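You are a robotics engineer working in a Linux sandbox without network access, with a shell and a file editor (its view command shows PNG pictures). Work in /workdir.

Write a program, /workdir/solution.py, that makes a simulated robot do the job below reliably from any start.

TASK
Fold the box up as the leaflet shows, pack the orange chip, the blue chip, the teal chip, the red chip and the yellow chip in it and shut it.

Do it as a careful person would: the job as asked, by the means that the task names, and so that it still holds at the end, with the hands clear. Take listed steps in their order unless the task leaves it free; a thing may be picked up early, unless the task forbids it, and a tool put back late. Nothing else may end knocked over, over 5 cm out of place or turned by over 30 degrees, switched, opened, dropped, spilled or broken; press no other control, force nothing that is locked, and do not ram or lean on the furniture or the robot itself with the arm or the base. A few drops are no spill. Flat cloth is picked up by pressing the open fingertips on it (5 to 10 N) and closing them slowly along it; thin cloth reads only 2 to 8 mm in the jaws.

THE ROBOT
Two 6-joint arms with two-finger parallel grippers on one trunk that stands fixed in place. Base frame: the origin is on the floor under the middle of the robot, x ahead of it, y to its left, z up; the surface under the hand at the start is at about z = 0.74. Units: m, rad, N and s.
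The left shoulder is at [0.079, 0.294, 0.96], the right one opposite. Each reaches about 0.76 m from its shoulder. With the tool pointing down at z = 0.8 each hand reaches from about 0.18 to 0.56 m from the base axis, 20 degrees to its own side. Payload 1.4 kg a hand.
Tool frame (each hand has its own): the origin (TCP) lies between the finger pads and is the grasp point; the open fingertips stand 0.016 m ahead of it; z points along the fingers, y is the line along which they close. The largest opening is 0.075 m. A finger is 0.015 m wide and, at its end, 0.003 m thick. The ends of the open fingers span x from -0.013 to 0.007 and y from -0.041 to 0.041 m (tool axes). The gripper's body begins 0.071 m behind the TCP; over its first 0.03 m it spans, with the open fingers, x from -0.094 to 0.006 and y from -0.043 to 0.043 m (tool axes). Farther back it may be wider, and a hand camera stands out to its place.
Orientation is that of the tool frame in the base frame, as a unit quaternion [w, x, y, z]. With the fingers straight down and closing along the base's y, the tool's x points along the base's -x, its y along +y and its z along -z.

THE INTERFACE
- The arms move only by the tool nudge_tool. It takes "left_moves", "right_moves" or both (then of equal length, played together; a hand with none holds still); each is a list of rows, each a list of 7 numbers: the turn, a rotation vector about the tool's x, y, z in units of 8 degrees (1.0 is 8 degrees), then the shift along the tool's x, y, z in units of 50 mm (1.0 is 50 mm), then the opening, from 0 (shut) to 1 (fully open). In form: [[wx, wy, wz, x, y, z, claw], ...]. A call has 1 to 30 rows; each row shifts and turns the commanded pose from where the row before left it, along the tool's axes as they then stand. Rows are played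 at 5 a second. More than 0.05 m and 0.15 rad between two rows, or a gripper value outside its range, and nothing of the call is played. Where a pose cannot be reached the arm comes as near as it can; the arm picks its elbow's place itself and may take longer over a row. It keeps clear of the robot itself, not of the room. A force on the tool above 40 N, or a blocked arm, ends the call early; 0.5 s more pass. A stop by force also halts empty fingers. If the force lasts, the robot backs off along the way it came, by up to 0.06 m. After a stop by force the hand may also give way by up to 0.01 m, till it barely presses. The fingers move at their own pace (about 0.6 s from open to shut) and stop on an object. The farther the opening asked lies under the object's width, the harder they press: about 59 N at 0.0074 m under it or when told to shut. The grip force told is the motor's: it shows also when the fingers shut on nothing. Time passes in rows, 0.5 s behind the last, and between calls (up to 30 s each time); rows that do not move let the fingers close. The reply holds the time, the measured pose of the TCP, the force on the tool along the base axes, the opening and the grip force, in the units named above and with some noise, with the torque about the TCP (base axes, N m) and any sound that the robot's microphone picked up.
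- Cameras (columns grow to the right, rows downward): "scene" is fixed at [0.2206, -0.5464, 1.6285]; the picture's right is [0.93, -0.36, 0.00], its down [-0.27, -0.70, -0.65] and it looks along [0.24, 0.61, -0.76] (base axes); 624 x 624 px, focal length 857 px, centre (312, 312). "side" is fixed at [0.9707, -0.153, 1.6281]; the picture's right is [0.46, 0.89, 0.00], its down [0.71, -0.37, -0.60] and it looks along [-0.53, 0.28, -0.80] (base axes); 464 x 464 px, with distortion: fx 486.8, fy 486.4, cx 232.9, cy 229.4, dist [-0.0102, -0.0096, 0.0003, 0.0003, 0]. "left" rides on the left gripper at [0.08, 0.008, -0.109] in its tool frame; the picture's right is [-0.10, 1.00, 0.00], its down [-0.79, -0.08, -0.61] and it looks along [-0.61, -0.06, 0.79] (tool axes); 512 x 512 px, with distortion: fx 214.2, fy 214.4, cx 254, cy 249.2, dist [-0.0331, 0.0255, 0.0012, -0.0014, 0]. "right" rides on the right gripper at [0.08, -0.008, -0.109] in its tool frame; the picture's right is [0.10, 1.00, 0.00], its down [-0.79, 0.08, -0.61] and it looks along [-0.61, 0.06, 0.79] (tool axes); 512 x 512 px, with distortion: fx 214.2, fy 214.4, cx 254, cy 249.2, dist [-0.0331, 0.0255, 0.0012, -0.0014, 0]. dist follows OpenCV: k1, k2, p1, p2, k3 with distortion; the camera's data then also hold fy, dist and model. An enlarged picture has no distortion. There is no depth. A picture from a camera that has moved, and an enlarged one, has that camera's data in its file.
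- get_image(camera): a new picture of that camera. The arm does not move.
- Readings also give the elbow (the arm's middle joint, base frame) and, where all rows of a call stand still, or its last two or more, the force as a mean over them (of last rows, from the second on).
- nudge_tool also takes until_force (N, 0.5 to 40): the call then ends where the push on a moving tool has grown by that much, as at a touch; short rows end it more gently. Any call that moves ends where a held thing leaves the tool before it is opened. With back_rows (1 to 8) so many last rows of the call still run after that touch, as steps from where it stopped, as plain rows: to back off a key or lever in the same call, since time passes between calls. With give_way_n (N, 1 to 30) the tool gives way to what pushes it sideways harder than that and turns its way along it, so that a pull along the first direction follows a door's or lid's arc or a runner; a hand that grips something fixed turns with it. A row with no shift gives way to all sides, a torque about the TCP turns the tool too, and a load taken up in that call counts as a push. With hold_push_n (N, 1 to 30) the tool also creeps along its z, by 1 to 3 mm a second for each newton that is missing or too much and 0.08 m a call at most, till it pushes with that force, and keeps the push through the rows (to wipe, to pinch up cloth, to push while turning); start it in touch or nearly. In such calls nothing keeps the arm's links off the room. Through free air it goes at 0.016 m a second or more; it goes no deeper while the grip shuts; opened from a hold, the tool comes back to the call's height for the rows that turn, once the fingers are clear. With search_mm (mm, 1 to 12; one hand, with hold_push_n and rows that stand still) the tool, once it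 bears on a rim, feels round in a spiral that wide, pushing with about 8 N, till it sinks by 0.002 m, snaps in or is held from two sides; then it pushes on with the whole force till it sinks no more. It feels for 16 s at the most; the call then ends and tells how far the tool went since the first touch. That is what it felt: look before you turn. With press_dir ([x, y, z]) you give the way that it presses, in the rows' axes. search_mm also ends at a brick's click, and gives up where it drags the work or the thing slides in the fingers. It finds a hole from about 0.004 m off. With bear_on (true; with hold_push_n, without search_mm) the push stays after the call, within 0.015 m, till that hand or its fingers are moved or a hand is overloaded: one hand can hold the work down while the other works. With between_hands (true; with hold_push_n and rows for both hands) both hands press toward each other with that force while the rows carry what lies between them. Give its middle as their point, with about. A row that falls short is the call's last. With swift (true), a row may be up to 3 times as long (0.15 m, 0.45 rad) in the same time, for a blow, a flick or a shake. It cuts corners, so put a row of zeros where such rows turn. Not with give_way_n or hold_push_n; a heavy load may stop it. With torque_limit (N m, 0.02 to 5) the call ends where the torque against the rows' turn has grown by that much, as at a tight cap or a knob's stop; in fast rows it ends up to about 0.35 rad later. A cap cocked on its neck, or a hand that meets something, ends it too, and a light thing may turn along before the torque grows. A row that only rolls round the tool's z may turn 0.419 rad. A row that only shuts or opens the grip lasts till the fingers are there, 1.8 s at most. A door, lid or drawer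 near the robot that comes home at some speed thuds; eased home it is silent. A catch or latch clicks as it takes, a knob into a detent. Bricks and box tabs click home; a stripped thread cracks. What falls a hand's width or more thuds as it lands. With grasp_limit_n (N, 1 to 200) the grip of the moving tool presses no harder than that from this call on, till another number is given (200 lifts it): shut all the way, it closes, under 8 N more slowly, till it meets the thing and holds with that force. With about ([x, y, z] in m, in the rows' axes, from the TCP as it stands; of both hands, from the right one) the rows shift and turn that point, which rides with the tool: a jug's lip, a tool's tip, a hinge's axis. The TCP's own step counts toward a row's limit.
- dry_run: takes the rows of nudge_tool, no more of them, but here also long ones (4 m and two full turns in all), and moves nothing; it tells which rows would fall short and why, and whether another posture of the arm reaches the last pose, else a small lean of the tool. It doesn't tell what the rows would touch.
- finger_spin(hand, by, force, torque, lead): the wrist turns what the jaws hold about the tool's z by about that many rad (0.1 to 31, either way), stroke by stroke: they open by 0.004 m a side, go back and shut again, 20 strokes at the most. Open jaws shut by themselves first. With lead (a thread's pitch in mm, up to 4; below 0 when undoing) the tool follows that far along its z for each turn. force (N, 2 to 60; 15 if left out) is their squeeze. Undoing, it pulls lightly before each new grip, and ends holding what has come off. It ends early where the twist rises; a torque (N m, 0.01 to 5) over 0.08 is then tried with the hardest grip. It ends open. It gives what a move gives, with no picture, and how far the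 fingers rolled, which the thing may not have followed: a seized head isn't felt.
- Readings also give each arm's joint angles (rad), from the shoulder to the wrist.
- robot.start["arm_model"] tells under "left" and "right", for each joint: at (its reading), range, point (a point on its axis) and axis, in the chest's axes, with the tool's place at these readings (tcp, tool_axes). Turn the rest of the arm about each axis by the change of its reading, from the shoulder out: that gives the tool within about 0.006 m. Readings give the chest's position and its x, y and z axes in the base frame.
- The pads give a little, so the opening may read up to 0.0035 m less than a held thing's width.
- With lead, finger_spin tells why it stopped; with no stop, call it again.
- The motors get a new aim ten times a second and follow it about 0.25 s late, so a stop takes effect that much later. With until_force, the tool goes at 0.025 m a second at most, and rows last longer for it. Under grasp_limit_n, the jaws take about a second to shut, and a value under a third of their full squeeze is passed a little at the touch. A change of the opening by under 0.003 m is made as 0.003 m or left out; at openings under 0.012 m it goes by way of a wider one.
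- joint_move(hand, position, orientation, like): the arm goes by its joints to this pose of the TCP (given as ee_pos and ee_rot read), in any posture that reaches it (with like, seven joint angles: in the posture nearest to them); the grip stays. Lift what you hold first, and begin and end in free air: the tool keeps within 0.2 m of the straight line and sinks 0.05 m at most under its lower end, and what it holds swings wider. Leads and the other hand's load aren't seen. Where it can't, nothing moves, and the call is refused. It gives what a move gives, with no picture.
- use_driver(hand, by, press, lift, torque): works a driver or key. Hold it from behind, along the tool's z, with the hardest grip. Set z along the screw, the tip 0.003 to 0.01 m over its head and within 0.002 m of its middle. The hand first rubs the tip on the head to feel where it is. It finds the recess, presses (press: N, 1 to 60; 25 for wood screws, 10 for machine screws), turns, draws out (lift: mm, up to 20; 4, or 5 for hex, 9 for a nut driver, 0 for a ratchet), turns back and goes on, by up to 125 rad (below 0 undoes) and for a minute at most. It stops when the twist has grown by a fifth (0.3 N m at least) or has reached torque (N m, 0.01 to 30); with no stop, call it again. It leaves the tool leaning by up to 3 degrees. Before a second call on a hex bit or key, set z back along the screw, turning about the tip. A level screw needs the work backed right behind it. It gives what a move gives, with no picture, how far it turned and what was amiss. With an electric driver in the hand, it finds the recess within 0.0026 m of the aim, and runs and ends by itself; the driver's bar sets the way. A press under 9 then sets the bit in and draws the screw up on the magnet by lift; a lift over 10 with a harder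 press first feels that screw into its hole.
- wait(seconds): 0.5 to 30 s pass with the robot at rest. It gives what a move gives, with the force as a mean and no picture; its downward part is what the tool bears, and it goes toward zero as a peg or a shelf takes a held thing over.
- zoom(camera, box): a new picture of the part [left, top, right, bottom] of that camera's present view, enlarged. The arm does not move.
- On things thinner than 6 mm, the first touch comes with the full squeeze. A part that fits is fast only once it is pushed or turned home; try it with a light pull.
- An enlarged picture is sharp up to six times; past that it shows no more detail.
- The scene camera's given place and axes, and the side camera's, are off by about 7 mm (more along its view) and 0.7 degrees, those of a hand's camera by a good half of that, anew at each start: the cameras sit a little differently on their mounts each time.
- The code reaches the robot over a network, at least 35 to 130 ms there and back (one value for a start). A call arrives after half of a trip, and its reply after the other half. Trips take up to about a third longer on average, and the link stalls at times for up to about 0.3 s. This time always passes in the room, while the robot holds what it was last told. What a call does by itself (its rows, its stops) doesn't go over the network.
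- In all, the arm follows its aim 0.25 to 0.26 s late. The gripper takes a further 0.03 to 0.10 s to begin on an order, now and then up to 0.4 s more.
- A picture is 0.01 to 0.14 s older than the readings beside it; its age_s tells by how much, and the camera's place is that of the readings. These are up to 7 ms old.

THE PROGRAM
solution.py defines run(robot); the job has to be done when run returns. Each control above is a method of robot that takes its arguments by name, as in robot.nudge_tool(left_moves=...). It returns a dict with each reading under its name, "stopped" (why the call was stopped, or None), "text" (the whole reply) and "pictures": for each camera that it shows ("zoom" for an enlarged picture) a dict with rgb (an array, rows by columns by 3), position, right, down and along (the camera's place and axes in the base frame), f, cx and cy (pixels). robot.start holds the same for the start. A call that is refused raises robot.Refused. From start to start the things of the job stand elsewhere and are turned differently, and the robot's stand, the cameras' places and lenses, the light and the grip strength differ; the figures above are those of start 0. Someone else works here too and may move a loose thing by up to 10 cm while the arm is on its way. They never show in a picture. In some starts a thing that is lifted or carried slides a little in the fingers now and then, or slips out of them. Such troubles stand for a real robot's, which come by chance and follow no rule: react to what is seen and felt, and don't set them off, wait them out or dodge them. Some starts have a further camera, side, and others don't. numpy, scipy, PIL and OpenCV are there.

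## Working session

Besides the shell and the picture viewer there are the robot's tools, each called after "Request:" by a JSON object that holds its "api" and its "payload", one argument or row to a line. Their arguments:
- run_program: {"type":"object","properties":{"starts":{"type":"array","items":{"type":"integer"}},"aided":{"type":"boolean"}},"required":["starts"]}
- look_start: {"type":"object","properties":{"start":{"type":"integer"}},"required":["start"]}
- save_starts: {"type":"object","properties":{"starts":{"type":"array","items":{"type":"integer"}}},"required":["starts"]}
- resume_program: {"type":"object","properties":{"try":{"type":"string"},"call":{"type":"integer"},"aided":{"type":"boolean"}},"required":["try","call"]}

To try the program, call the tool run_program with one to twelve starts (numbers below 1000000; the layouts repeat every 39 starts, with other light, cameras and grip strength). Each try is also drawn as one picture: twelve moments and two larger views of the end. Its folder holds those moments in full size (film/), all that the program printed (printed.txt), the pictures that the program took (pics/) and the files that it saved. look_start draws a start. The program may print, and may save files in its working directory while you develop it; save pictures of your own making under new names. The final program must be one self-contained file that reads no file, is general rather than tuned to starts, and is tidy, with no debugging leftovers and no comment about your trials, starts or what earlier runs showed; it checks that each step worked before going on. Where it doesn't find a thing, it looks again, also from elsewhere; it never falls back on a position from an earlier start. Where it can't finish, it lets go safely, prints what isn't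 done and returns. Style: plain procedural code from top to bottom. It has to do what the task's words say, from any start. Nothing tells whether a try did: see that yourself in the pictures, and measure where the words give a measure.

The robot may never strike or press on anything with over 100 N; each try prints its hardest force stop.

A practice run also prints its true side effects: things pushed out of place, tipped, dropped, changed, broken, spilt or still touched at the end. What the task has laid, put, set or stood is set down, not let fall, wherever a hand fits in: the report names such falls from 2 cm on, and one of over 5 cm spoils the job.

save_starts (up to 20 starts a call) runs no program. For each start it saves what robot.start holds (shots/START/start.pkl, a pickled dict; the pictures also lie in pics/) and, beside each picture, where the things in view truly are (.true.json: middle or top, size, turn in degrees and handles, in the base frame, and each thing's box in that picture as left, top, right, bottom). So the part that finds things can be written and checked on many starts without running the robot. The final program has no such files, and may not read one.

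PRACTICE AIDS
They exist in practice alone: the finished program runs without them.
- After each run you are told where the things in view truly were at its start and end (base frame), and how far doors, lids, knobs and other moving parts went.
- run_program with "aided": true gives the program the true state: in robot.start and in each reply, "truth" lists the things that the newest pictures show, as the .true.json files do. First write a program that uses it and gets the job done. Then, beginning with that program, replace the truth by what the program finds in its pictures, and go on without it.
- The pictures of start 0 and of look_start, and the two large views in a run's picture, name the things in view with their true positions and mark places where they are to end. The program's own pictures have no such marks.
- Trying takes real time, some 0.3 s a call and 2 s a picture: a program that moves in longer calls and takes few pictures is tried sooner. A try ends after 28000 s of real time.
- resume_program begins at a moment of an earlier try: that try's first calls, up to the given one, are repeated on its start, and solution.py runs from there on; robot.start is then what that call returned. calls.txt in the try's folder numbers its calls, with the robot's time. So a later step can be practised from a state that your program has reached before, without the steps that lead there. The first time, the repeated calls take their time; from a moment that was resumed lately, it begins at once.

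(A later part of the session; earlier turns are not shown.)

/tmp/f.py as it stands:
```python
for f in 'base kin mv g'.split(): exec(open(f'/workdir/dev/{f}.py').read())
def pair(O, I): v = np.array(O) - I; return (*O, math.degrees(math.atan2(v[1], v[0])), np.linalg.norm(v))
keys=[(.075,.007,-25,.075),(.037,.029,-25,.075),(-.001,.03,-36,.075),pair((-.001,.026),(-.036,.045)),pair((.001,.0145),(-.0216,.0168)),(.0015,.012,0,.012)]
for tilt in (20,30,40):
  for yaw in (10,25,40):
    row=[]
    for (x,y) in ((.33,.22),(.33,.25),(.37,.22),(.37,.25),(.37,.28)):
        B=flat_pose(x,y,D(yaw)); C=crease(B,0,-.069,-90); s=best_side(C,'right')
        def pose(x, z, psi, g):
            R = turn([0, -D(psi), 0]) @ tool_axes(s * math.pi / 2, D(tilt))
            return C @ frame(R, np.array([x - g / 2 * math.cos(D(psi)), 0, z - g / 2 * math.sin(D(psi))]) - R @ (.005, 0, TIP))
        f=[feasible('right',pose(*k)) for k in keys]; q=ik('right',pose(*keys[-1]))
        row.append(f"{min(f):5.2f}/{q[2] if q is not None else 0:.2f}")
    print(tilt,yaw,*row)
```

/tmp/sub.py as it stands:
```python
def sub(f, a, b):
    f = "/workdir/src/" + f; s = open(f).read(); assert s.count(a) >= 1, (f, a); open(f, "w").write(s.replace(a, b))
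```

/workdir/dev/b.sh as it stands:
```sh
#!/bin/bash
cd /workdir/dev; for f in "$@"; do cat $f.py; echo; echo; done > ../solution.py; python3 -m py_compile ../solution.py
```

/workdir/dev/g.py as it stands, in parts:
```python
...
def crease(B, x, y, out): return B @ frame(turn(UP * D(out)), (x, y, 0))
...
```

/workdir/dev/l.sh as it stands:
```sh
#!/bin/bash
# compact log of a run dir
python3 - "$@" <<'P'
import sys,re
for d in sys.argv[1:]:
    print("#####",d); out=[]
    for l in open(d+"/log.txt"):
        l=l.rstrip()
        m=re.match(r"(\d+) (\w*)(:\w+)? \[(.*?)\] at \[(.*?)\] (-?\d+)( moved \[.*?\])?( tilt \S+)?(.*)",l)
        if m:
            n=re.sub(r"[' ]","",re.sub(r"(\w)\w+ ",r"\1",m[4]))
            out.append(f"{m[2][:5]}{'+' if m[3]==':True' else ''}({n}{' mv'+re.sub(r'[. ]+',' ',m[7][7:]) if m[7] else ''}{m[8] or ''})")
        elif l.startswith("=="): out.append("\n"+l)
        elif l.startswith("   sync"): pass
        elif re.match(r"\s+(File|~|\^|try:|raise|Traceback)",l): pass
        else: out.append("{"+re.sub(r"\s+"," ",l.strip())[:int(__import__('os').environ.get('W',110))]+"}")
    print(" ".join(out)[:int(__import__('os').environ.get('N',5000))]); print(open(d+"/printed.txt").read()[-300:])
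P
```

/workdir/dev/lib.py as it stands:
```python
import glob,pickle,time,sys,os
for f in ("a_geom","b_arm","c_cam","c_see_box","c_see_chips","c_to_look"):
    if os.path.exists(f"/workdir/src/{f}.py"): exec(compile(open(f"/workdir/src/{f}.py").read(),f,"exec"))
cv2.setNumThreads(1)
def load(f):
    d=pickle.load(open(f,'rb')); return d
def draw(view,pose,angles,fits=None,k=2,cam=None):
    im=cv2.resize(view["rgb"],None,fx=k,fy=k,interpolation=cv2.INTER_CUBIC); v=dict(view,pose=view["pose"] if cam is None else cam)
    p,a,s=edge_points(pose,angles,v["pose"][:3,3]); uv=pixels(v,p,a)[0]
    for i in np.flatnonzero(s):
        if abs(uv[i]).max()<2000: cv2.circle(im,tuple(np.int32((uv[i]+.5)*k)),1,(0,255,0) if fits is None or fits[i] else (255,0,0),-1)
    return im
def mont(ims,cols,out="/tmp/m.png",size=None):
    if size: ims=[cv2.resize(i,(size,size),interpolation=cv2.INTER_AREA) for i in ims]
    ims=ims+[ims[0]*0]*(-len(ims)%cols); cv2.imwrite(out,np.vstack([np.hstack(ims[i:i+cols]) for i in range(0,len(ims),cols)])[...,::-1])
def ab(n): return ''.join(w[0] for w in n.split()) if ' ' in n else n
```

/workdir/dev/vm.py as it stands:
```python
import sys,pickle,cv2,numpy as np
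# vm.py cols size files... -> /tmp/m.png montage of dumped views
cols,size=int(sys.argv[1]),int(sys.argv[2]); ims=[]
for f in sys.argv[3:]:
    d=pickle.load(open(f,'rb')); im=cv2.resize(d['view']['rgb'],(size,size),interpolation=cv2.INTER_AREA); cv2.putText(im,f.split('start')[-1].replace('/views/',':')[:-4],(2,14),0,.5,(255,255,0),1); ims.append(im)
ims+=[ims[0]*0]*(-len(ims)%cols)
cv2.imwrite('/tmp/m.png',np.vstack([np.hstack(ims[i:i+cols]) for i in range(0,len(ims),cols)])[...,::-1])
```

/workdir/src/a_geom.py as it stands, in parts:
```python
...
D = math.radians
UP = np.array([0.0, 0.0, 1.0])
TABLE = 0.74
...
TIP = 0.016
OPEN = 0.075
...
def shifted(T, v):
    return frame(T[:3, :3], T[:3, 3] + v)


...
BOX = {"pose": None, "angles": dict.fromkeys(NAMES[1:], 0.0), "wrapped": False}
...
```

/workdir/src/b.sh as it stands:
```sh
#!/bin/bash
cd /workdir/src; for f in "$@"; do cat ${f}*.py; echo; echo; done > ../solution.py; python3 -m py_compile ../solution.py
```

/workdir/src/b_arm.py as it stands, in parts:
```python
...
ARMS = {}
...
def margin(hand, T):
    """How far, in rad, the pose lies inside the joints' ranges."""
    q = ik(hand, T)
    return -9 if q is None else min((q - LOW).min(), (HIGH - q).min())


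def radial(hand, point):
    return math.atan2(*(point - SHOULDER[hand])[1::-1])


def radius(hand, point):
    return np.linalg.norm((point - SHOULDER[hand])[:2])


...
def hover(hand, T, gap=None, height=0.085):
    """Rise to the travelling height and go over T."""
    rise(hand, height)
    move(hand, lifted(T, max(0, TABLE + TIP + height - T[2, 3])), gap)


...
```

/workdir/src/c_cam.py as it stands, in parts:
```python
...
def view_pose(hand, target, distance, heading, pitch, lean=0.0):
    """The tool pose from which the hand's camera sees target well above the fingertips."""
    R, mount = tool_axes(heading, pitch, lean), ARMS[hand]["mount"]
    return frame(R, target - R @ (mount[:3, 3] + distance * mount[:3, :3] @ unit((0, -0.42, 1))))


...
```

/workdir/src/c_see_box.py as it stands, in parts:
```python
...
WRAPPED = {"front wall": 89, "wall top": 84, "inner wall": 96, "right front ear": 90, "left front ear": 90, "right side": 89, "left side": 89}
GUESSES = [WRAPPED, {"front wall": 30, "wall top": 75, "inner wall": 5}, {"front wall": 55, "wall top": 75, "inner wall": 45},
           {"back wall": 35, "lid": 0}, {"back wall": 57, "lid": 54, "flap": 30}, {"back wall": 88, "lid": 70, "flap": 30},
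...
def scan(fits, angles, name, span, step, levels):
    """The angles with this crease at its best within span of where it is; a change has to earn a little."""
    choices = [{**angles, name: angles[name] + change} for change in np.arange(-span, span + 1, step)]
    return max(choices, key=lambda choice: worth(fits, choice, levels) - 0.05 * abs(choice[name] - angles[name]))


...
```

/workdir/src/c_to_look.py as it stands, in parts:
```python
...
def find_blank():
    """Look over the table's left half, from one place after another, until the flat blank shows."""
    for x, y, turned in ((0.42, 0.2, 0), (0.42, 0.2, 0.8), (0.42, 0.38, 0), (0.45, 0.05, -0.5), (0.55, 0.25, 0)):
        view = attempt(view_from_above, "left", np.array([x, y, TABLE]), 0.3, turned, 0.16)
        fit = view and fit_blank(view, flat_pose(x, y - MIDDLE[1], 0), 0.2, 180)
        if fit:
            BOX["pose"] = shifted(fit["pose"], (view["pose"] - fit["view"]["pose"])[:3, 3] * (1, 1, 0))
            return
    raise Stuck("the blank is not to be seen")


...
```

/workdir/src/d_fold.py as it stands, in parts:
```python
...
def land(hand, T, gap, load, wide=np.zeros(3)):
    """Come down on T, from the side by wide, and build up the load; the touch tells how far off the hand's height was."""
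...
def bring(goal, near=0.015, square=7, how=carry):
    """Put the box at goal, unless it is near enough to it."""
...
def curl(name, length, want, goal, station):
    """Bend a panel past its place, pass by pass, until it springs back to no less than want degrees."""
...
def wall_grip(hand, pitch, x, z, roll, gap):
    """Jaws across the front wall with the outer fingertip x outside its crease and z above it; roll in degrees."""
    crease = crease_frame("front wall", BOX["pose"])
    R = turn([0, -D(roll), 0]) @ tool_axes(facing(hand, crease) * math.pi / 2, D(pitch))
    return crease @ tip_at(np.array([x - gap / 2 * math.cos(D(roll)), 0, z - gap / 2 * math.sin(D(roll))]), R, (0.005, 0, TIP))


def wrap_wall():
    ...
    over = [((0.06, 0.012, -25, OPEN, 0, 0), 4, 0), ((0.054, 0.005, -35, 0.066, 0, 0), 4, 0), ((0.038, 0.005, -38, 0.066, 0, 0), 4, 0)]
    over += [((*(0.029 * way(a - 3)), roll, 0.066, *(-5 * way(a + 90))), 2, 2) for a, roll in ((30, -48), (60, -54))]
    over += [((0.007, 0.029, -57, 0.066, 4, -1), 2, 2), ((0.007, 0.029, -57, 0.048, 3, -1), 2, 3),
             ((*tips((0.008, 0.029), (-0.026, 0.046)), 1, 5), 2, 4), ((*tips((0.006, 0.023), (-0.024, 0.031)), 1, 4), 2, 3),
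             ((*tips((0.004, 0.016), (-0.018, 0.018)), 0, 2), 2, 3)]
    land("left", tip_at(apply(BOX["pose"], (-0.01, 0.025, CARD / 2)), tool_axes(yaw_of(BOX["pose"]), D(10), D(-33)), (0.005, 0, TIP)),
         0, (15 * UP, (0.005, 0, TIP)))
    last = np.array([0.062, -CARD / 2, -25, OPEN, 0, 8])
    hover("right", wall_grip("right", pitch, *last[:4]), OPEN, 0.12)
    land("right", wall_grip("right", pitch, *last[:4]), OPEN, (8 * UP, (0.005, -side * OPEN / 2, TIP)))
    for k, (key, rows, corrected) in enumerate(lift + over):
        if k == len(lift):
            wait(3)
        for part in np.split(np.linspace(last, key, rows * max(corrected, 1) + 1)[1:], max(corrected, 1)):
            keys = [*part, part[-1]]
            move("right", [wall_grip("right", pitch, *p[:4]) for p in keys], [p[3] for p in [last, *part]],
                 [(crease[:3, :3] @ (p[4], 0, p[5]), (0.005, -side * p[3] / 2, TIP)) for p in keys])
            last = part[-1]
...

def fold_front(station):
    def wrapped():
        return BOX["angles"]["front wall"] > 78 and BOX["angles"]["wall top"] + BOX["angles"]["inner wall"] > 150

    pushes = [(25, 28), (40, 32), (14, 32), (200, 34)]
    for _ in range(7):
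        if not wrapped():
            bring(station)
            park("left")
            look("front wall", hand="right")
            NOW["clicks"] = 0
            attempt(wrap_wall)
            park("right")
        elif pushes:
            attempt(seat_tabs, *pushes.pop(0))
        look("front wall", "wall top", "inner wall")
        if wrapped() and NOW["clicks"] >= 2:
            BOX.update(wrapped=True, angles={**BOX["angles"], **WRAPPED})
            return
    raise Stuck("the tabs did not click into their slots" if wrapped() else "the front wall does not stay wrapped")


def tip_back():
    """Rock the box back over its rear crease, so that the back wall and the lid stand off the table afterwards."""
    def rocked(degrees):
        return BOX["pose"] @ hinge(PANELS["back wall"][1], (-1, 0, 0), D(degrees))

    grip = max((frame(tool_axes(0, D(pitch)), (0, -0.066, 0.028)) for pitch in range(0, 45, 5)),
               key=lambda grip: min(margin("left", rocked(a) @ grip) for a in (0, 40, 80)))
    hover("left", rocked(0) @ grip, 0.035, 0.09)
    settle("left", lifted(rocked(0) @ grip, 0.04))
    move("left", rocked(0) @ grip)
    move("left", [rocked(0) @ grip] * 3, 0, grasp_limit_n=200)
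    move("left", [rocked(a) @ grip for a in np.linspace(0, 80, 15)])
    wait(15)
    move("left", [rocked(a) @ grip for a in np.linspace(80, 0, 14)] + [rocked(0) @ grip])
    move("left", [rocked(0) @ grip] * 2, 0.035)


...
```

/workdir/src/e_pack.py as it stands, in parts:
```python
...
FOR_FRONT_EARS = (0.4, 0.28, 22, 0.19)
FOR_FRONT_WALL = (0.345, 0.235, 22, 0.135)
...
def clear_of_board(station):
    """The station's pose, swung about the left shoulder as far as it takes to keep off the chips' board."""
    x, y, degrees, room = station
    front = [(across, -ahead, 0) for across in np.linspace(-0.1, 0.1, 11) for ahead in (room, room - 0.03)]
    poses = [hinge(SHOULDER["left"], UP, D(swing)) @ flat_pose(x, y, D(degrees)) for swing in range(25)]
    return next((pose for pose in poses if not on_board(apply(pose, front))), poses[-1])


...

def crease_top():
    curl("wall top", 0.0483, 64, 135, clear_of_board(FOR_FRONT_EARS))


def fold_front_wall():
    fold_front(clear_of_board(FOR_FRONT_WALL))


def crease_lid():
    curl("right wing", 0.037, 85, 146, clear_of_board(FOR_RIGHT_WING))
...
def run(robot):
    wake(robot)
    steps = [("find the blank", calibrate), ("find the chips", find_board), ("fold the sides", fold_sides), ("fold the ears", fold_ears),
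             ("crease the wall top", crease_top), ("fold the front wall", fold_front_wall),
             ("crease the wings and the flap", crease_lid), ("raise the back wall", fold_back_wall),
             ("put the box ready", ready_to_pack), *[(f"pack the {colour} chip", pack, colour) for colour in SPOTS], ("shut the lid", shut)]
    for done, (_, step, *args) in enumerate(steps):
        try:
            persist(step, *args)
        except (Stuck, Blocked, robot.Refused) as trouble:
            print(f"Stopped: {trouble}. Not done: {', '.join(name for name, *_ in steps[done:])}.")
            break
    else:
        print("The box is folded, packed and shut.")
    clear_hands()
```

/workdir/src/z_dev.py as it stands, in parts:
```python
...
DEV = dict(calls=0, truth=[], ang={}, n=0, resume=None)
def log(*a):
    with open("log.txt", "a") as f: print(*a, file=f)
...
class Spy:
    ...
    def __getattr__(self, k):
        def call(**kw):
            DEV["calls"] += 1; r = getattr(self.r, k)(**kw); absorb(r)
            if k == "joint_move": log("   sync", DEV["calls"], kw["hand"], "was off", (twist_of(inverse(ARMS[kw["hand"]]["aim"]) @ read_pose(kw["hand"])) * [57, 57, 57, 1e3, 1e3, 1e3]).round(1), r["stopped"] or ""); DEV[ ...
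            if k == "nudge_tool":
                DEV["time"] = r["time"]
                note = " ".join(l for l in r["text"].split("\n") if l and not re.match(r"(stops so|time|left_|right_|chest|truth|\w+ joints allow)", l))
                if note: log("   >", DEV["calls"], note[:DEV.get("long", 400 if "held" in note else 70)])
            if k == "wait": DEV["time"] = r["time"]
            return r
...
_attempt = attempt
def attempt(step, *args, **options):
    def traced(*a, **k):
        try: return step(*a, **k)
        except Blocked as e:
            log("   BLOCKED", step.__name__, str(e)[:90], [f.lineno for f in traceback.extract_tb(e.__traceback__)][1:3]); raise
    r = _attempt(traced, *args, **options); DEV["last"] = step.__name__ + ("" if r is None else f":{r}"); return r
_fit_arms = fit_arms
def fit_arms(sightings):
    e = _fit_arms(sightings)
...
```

```bash
cd /workdir/runs; ../dev/l.sh 098_start40 098_start42
```

```text
##### 098_start40

calibrate @0 t=0 lv 0 0 {BLOCKED view_from_above the left camera finds no place to look from [467]} {BLOCKED view_from_above the left camera finds no place to look from [467]} {BLOCKED view_from_above the left camera finds no place to look from [467]} {cal 30 right 14 worst [5. 5. 8. 8.]} {gauge [3. 1.] -0.4} 
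find_board @98 t=119 lv 0 0 
fold_sides @102 t=127 lv 0 0 view_from_ab(mv6,15) view_from_ab(rs22) view_from_ab(rs40) view_from_ab(rs79) view_from_ab(rs85) view_from_ab(mv-4,5 err-2,3,-0) view_from_ab(ls12/7) view_from_ab(ls25) view_from_ab(ls41 err-4,3,-1) view_from_ab(ls69 err-4,2,-1) view_from_ab(ls82 err-4,2,-1) 
fold_ears @223 t=448 lv 0 0 view_from_ab(mv-4,5 err-2,3,-1) view_from_ab(rbe42 err-1,4,-1) view_from_ab(rbe82) view_from_ab(lbe50 err-4,4,-1)* view_from_ab(lbe84 err-6,4,-1) view_from_ab() view_from_ab(rfe47) view_from_ab(rfe86 err5,1,-0) view_from_ab(lfe60 err4,-1,-0)* view_from_ab(lfe86) view_from_ab(rs88) view_from_ab(ls80 err3,1,-0) 
crease_top @368 t=734 lv 0 0 view_from_ab(wt12) view_from_ab(wt18/14 mv14,9) view_from_ab(wt36/26) view_from_ab(wt69) 
fold_front_wall @417 t=865 lv 0 0 view_from_ab(mv5,8) view_from_ab(fw-0) view_from_ab(fw-2 wt49/21 iw-17? mv-0,-9) view_from_ab(fw-2) view_from_ab(fw1 wt36/19 iw-17?) view_from_ab(fw2) view_from_ab(fw5/0 wt26/18 iw-16? mv0,-6) view_from_ab(fw4/0) view_from_ab(fw7/-0 wt19 iw-16?) view_from_ab(fw-0) view_from_ab(fw9/0 wt16 iw-16?) view_from_ab(fw10/0)** view_from_ab(fw10/-0 wt13/18 iw-16?) view_from_ab(fw10/-0) view_from_ab(fw13/0 wt6/18 iw-15?) {ERR Stuck('the front wall does not stay wrapped') [('fold_front_wall', 1518), ('fold_front', 1320)]}
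Stopped: the front wall does not stay wrapped. Not done: fold the front wall, crease the wings and the flap, raise the back wall, put the box ready, pack the orange chip, pack the blue chip, pack the teal chip, pack the red chip, pack the yellow chip, shut the lid.

##### 098_start42

calibrate @0 t=0 lv 0 0 {BLOCKED view_from_above the left camera finds no place to look from [467]} {BLOCKED view_from_above the left camera finds no place to look from [467]} {BLOCKED view_from_above the left camera finds no place to look from [467]} {cal 30 right 14 worst [ 5. 5. 6. 65.]} {gauge [ 1. -5.] -0.9} 
find_board @98 t=124 lv 0 0 
fold_sides @102 t=132 lv 0 0 {> 107 stopped in row 14 (left hand): the force on the tool passed its limit} {BLOCKED slide stopped in row 14 (left hand): the force on the tool passed its limit at 40 N (the rea} view_from_ab(mv-33,7) view_from_ab(mv27,7) view_from_ab(mv16,5) {> 140 stopped in row 10 (left hand): the force on the tool passed its limit} {BLOCKED roll_up stopped in row 10 (left hand): the force on the tool passed its limit at 40 N (the r} view_from_ab(rs13) view_from_ab(rs34) view_from_ab(rs72) {> 178 stopped in row 9 (left hand): the force on the tool passed its limit a} {BLOCKED roll_up stopped in row 9 (left hand): the force on the tool passed its limit at 40 N (the re} view_from_ab(rs74 mv-18,1) view_from_ab(rs80/85) view_from_ab() view_from_ab(ls20/14 err-3,1,-0) view_from_ab(ls31 mv7,2 err-2,2,-1) view_from_ab(ls70 err-3,3,-1) {> 248 stopped in row 4 (left hand): the force on the tool passed its limit a} {BLOCKED roll_up stopped in row 4 (left hand): the force on the tool passed its limit at 40 N (the re} view_from_ab(ls70 err-5,1,-1) {> 259 stopped in row 3 (left hand): the force on the tool passed its limit a} {BLOCKED roll_up stopped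 in row 3 (left hand): the force on the tool passed its limit at 40 N (the re} view_from_ab(ls71) view_from_ab(ls82 err-3,2,-1) 
fold_ears @281 t=519 lv -2 0 view_from_ab(rbe52/47) view_from_ab(rbe84) view_from_ab(lbe53)* view_from_ab(lbe84) view_from_ab(mv-7,-0) view_from_ab(rfe47) view_from_ab(rfe84) view_from_ab(lfe58) view_from_ab(lfe86) view_from_ab(rs84) view_from_ab(ls80) 
crease_top @407 t=786 lv -2 0 view_from_ab(wt10) view_from_ab(wt16) view_from_ab(wt23)* view_from_ab(wt36/31) view_from_ab(wt66/71) 
fold_front_wall @463 t=929 lv -2 0 view_from_ab(mv2,8) view_from_ab(fw-0) {> 527 heard: click, click} view_from_ab(fw90 wt82 iw96) 
crease_lid @538 t=1042 lv -2 -1 view_from_ab(rw4)* view_from_ab(rw2) view_from_ab(rw18 err1,2,-1)** view_from_ab(rw36 mv-12,-4 err1,6,-0)* view_from_ab(rw72 err0,3,-1) view_from_ab(rw88) view_from_ab() {> 631 stopped in row 3 (left hand): the force on the tool passed its limit a} {BLOCKED roll_up stopped in row 3 (left hand): the force on the tool passed its limit at 40 N (the re} view_from_ab(lw6/1)* view_from_ab(lw26)* view_from_ab(lw67) view_from_ab(lw80) view_from_ab(lw89) view_from_ab() {> 710 stopped in row 2 (left hand): the force on the tool passed its limit a} {BLOCKED roll_up stopped in row 2 (left hand): the force on the tool passed its limit at 40 N (the re} view_from_ab(f4) {> 723 stopped in row 3 (left hand): the force on the tool passed its limit a} {BLOCKED roll_up stopped in row 3 (left hand): the force on the tool passed its limit at 40 N (the re} view_from_ab(f2) view_from_ab(f6) view_from_ab(f38/32 err1,6,-1)* view_from_ab(f60) 
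fold_back_wall @768 t=1572 lv -2 -1 view_from_ab(bw36) 
ready_to_pack @780 t=1608 lv -2 -1 view_from_ab() view_from_ab() 
pack orange @795 t=1638 lv -2 -1 {orange at 499,-160 e-7,-2,0} view_from_ab() {orange in -45,34,-0 e2,-3,0} 
pack blue @816 t=1666 lv -2 -1 {blue at 444,-78 e-4,-2,0} view_from_ab() {blue in 47,32,-1 e-1,-2,0} 
pack teal @837 t=1694 lv -2 -1 {teal at 415,-173 e-4,-0,0} {BLOCKED put_chip the fingers missed the chip [1384]} view_from_ab() {teal none} {teal at 497,-161 e-4,0,0} view_from_ab() {teal in -1,30,-1 e-1,-3,0} 
pack red @885 t=1761 lv -2 -1 {red at 358,-90 e-3,1,0} view_from_ab(err4,0,-1) {red in -31,-23,-0 e2,-1,0} 
pack yellow @906 t=1787 lv -2 -1 {yellow at 329,-186 e-3,0,0} view_from_ab() {yellow in 39,-23,-2 e-1,-1,0} 
shut @927 t=1814 lv -2 -1 view_from_ab(bw88? l97 f68/83)
The box is folded, packed and shut.
```

```bash
cd /workdir/runs; for d in 098_start40 098_start42 094_start29 094_start9 094_start17 094_start6; do echo $d $(ls -l --time-style=+%H:%M:%S $d/views | awk 'NR==2{print $6} END{print $6}'); done; nproc; uptime; python3 ../dev/vm.py 4 380 098_start40/views/{0006,0415,0428,0432}.pkl $(ls 098_start40/views/04[3-9]* | sed -n '2,3p') 2>&1 | tail -1; ls 098_start40/views | tr '\n' ' '; grep -a "^#" 098_start40/log.txt | sed -n '28,36p'; grep -n "^[0-9] \|^ *[0-9] " 098_start40/calls.txt | head -8 | cut -c1-200
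```

```text
098_start40 23:06:56 23:29:33
098_start42 23:06:56 23:33:54
094_start29 21:37:50 21:58:00
094_start9 21:37:50 21:59:04
094_start17 21:37:50 21:59:19
094_start6 21:37:49 21:59:59
2
 23:35:18 up 11:30,  0 users,  load average: 0.06, 0.06, 0.14
FileNotFoundError: [Errno 2] No such file or directory: '098_start40/views/0006.pkl'
0004.pkl 0008.pkl 0011.pkl 0014.pkl 0017.pkl 0020.pkl 0023.pkl 0026.pkl 0029.pkl 0032.pkl 0035.pkl 0039.pkl 0042.pkl 0045.pkl 0048.pkl 0051.pkl 0054.pkl 0057.pkl 0060.pkl 0063.pkl 0066.pkl 0069.pkl 0072.pkl 0075.pkl 0078.pkl 0082.pkl 0085.pkl 0088.pkl 0091.pkl 0094.pkl 0097.pkl 0101.pkl 0112.pkl 0122.pkl 0132.pkl 0145.pkl 0158.pkl 0168.pkl 0178.pkl 0188.pkl 0198.pkl 0211.pkl 0223.pkl 0233.pkl 0246.pkl 0258.pkl 0272.pkl 0275.pkl 0286.pkl 0296.pkl 0309.pkl 0322.pkl 0336.pkl 0339.pkl 0350.pkl 0359.pkl 0368.pkl 0380.pkl 0391.pkl 0404.pkl 0417.pkl 0427.pkl 0432.pkl 0482.pkl 0486.pkl 0536.pkl 0540.pkl 0590.pkl 0594.pkl 0644.pkl 0648.pkl 0698.pkl 0702.pkl 0705.pkl 0708.pkl 0757.pkl 0761.pkl 0812.pkl # 404 [0.406 0.297] 16 wt=36 rs=86 rfe=86 rbe=81 ls=82 lfe=83 lbe=84 | true rfe=85 iw=2 wt=26 rs=86 lfe=84 ls=80 rbe=81 lbe=84
# 417 [0.408 0.297] 16 wt=69 rs=85 rfe=79 rbe=81 ls=82 lfe=83 lbe=84 | true rfe=79 iw=3 wt=69 rs=84 lfe=84 ls=80 rbe=81 lbe=84
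# 427 [0.346 0.244] 21 wt=69 rs=85 rfe=79 rbe=81 ls=81 lfe=84 lbe=81 | true rfe=79 iw=3 wt=69 rs=84 lfe=84 ls=80 rbe=81 lbe=84
# 432 [0.347 0.242] 21 wt=71 rs=84 rfe=78 rbe=81 ls=80 lfe=82 lbe=82 | true rfe=79 iw=3 wt=69 rs=84 lfe=84 ls=80 rbe=81 lbe=84
# 482 [0.35  0.233] 21 fw=-2 wt=49 iw=-17 rs=85 rfe=79 rbe=81 ls=81 lfe=84 lbe=84 | true rfe=79 wt=21 rs=84 lfe=83 ls=80 rbe=81 lbe=84
# 486 [0.349 0.236] 21 fw=-2 wt=35 iw=-17 rs=84 rfe=78 rbe=79 ls=79 lfe=82 lbe=83 | true rfe=79 wt=21 rs=84 lfe=83 ls=80 rbe=81 lbe=84
# 536 [0.35  0.232] 21 wt=36 iw=-17 rs=84 rfe=80 rbe=81 ls=83 lfe=82 lbe=84 | true rfe=79 wt=19 rs=84 lfe=83 ls=80 rbe=81 lbe=84
# 540 [0.349 0.236] 21 fw=2 wt=24 iw=-17 rs=84 rfe=78 rbe=81 ls=79 lfe=82 lbe=83 | true rfe=79 wt=19 rs=84 lfe=83 ls=80 rbe=81 lbe=84
# 590 [0.352 0.23 ] 21 fw=5 wt=26 iw=-16 rs=84 rfe=80 rbe=80 ls=81 lfe=83 lbe=83 | true rfe=79 wt=18 rs=84 lfe=83 ls=80 rbe=81 lbe=84
1:1 2.2 s nudge_tool
2:2 2.6 s dry_run
3:3 6.4 s nudge_tool
4:4 6.5 s zoom
5:5 13.8 s nudge_tool
6:6 13.9 s dry_run
7:7 17.7 s nudge_tool
8:8 17.9 s zoom
```

```bash
cd /workdir/src; python3 - <<'P'
exec(open('/tmp/sub.py').read())
sub('d_fold.py','''    hover("right", wall_grip("right", pitch, *last[:4]), OPEN, 0.12)
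    land("right", wall_grip("right", pitch, *last[:4]), OPEN, (8 * UP, (0.005, -side * OPEN / 2, TIP)))''','''    start, wide = wall_grip("right", pitch, *last[:4]), 0.018 * crease[:3, 0]
    hover("right", shifted(start, wide), OPEN, 0.12)
    land("right", start, OPEN, (8 * UP, (0.005, -side * OPEN / 2, TIP)), wide)''')
sub('c_see_box.py','''GUESSES = [WRAPPED, {''','''GUESSES = [WRAPPED, {"front wall": 0, "wall top": 15, "inner wall": 0}, {"front wall": 0, "wall top": 45, "inner wall": 0},
           {''')
sub('c_see_box.py','''for change in np.arange(-span, span + 1, step)]''','''for change in np.arange(-span, span + 1, step)
               if change == 0 or angles[name] + change > -3 or name == "flap"]''')
s=open('d_fold.py').read(); a=s.index("def fold_front(station)"); b=s.index("def tip_back"); body=s[a:b]; open('d_fold.py','w').write(s[:a]+s[b:])
sub('e_pack.py','''def crease_top():
    curl("wall top", 0.0483, 64, 135, clear_of_board(FOR_FRONT_EARS))


def fold_front_wall():
    fold_front(clear_of_board(FOR_FRONT_WALL))


''',body.replace("def fold_front(station)","def fold_front_wall()").replace('''            bring(station)
''','''            if BOX["angles"]["front wall"] < 12:
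                BOX["angles"].update({"wall top": BOX["angles"]["wall top"] + BOX["angles"]["inner wall"], "inner wall": 0})
                curl("wall top", 0.0483, 64, 135, clear_of_board(FOR_FRONT_EARS))
            bring(clear_of_board(FOR_FRONT_WALL))
'''))
sub('e_pack.py','''("crease the wall top", crease_top), ''','')
sub('z_dev.py','''r = _attempt(traced, *args, **options); DEV["last"] = step.__name__ + ("" if r is None else f":{r}"); return r''','''r = _attempt(traced, *args, **options)
    if step is not view_from_above: DEV["last"] = step.__name__ + ("" if r is None else f":{r}")
    return r''')
sub('z_dev.py','''log("   BLOCKED", step.__name__, str(e)[:90],''','''log("   BLOCKED", step.__name__, re.sub(r"stopped in | hand|the force on the tool passed its limit at|\\(the re.*", "", str(e))[:70],''')
sub('z_dev.py','''if note: log(''','''if note and "passed its limit" not in note: log(''')
P
cd ../runs; python3 - <<'P'
exec(open('/workdir/dev/lib.py').read())
d=load("098_start40/views/0004.pkl"); m=d["view"]["mount"]; ARMS["left"]=dict(mount=m); hand="left"
for x,y,turned,reach in ((.42,.2,0,.3),(.42,.2,0,.26),(.42,.2,0,.22),(.45,.2,0,.26),(.42,.2,.8,.26),(.42,.38,0,.26),(.45,.05,-.5,.3),(.55,.25,0,.26)):
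    target=np.array([x,y,TABLE]); out_=[]
    for extra in (0,10,-10,20,-20,30):
        out, swing = D(np.clip((radius(hand, target) - 0.38) * 110, -17, 28) + extra), turned
        T=view_pose(hand, target, .05+1.6*reach, radial(hand, target) + swing, D(12) + out * math.cos(swing), -out * math.sin(swing)); out_.append((extra,T[:3,3].round(2).tolist(),round(float(margin(hand,T)),2)))
    print(x,y,turned,reach,out_[0],out_[2],out_[4])
P
python3 ../dev/vm.py 3 500 098_start40/views/0004.pkl 098_start42/views/0004.pkl $(ls 098_start42/views/*.pkl | tail -1)
```

```text
0.42 0.2 0 0.3 (0, [0.29, 0.24, 1.12], -0.22) (-10, [0.36, 0.22, 1.14], -9.0) (-20, [0.43, 0.2, 1.15], -9.0)
0.42 0.2 0 0.26 (0, [0.32, 0.23, 1.07], 0.04) (-10, [0.37, 0.21, 1.08], -0.33) (-20, [0.43, 0.2, 1.08], -9.0)
0.42 0.2 0 0.22 (0, [0.35, 0.22, 1.01], 0.27) (-10, [0.39, 0.21, 1.02], -0.04) (-20, [0.44, 0.19, 1.02], -9.0)
0.45 0.2 0 0.26 (0, [0.33, 0.23, 1.06], 0.12) (-10, [0.39, 0.22, 1.08], -0.26) (-20, [0.44, 0.2, 1.08], -9.0)
0.42 0.2 0.8 0.26 (0, [0.33, 0.14, 1.07], -0.09) (-10, [0.38, 0.13, 1.07], -9.0) (-20, [0.44, 0.11, 1.07], -9.0)
0.42 0.38 0 0.26 (0, [0.32, 0.36, 1.07], 0.02) (-10, [0.38, 0.37, 1.08], -0.34) (-20, [0.44, 0.38, 1.08], -9.0)
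0.45 0.05 -0.5 0.3 (0, [0.34, 0.21, 1.1], 0.02) (-10, [0.39, 0.17, 1.12], -9.0) (-20, [0.45, 0.13, 1.14], -9.0)
0.55 0.25 0 0.26 (0, [0.37, 0.27, 1.03], 0.43) (-10, [0.43, 0.26, 1.06], 0.03) (-20, [0.49, 0.26, 1.08], -9.0)
```

View /tmp/m.png

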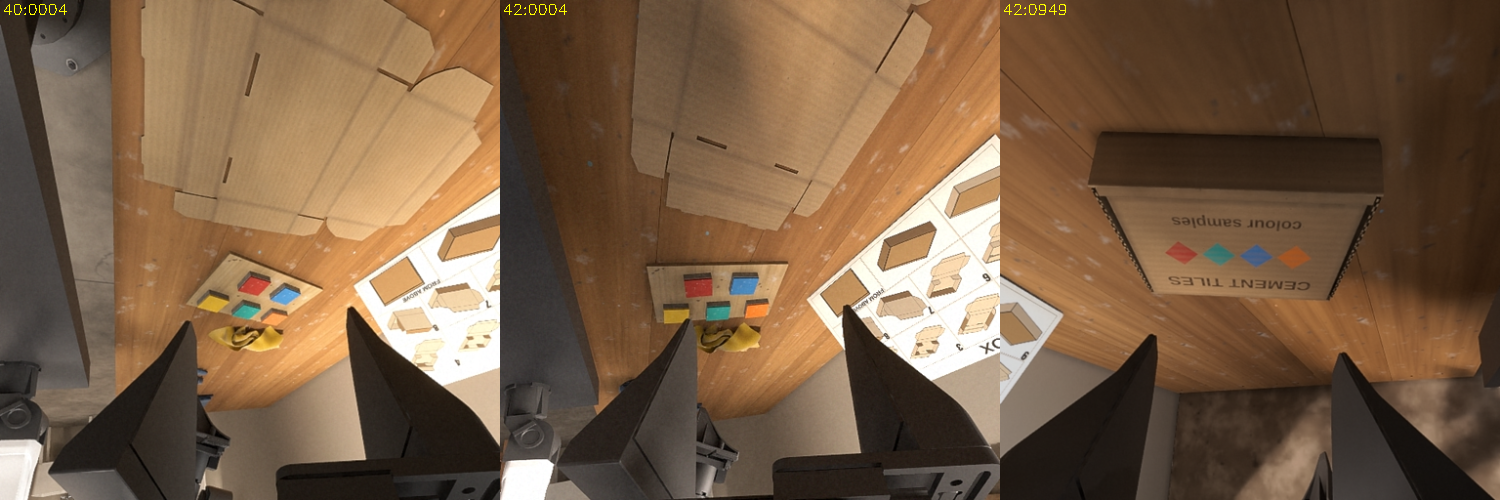

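```bash
cd /workdir/src; python3 - <<'P'
exec(open('/tmp/sub.py').read())
sub('c_to_look.py','((0.42, 0.2, 0), (0.42, 0.2, 0.8), (0.42, 0.38, 0), (0.45, 0.05, -0.5), (0.55, 0.25, 0))','((0.42, 0.22, 0), (0.42, 0.1, -0.5), (0.42, 0.33, 0.6), (0.55, 0.25, 0), (0.42, 0.45, 0))')
sub('c_to_look.py','0.3, turned, 0.16)','0.23, turned, 0.16)')
P
./b.sh a_ b_ c_ d_ e_ z_
```

```text
(no output)
```

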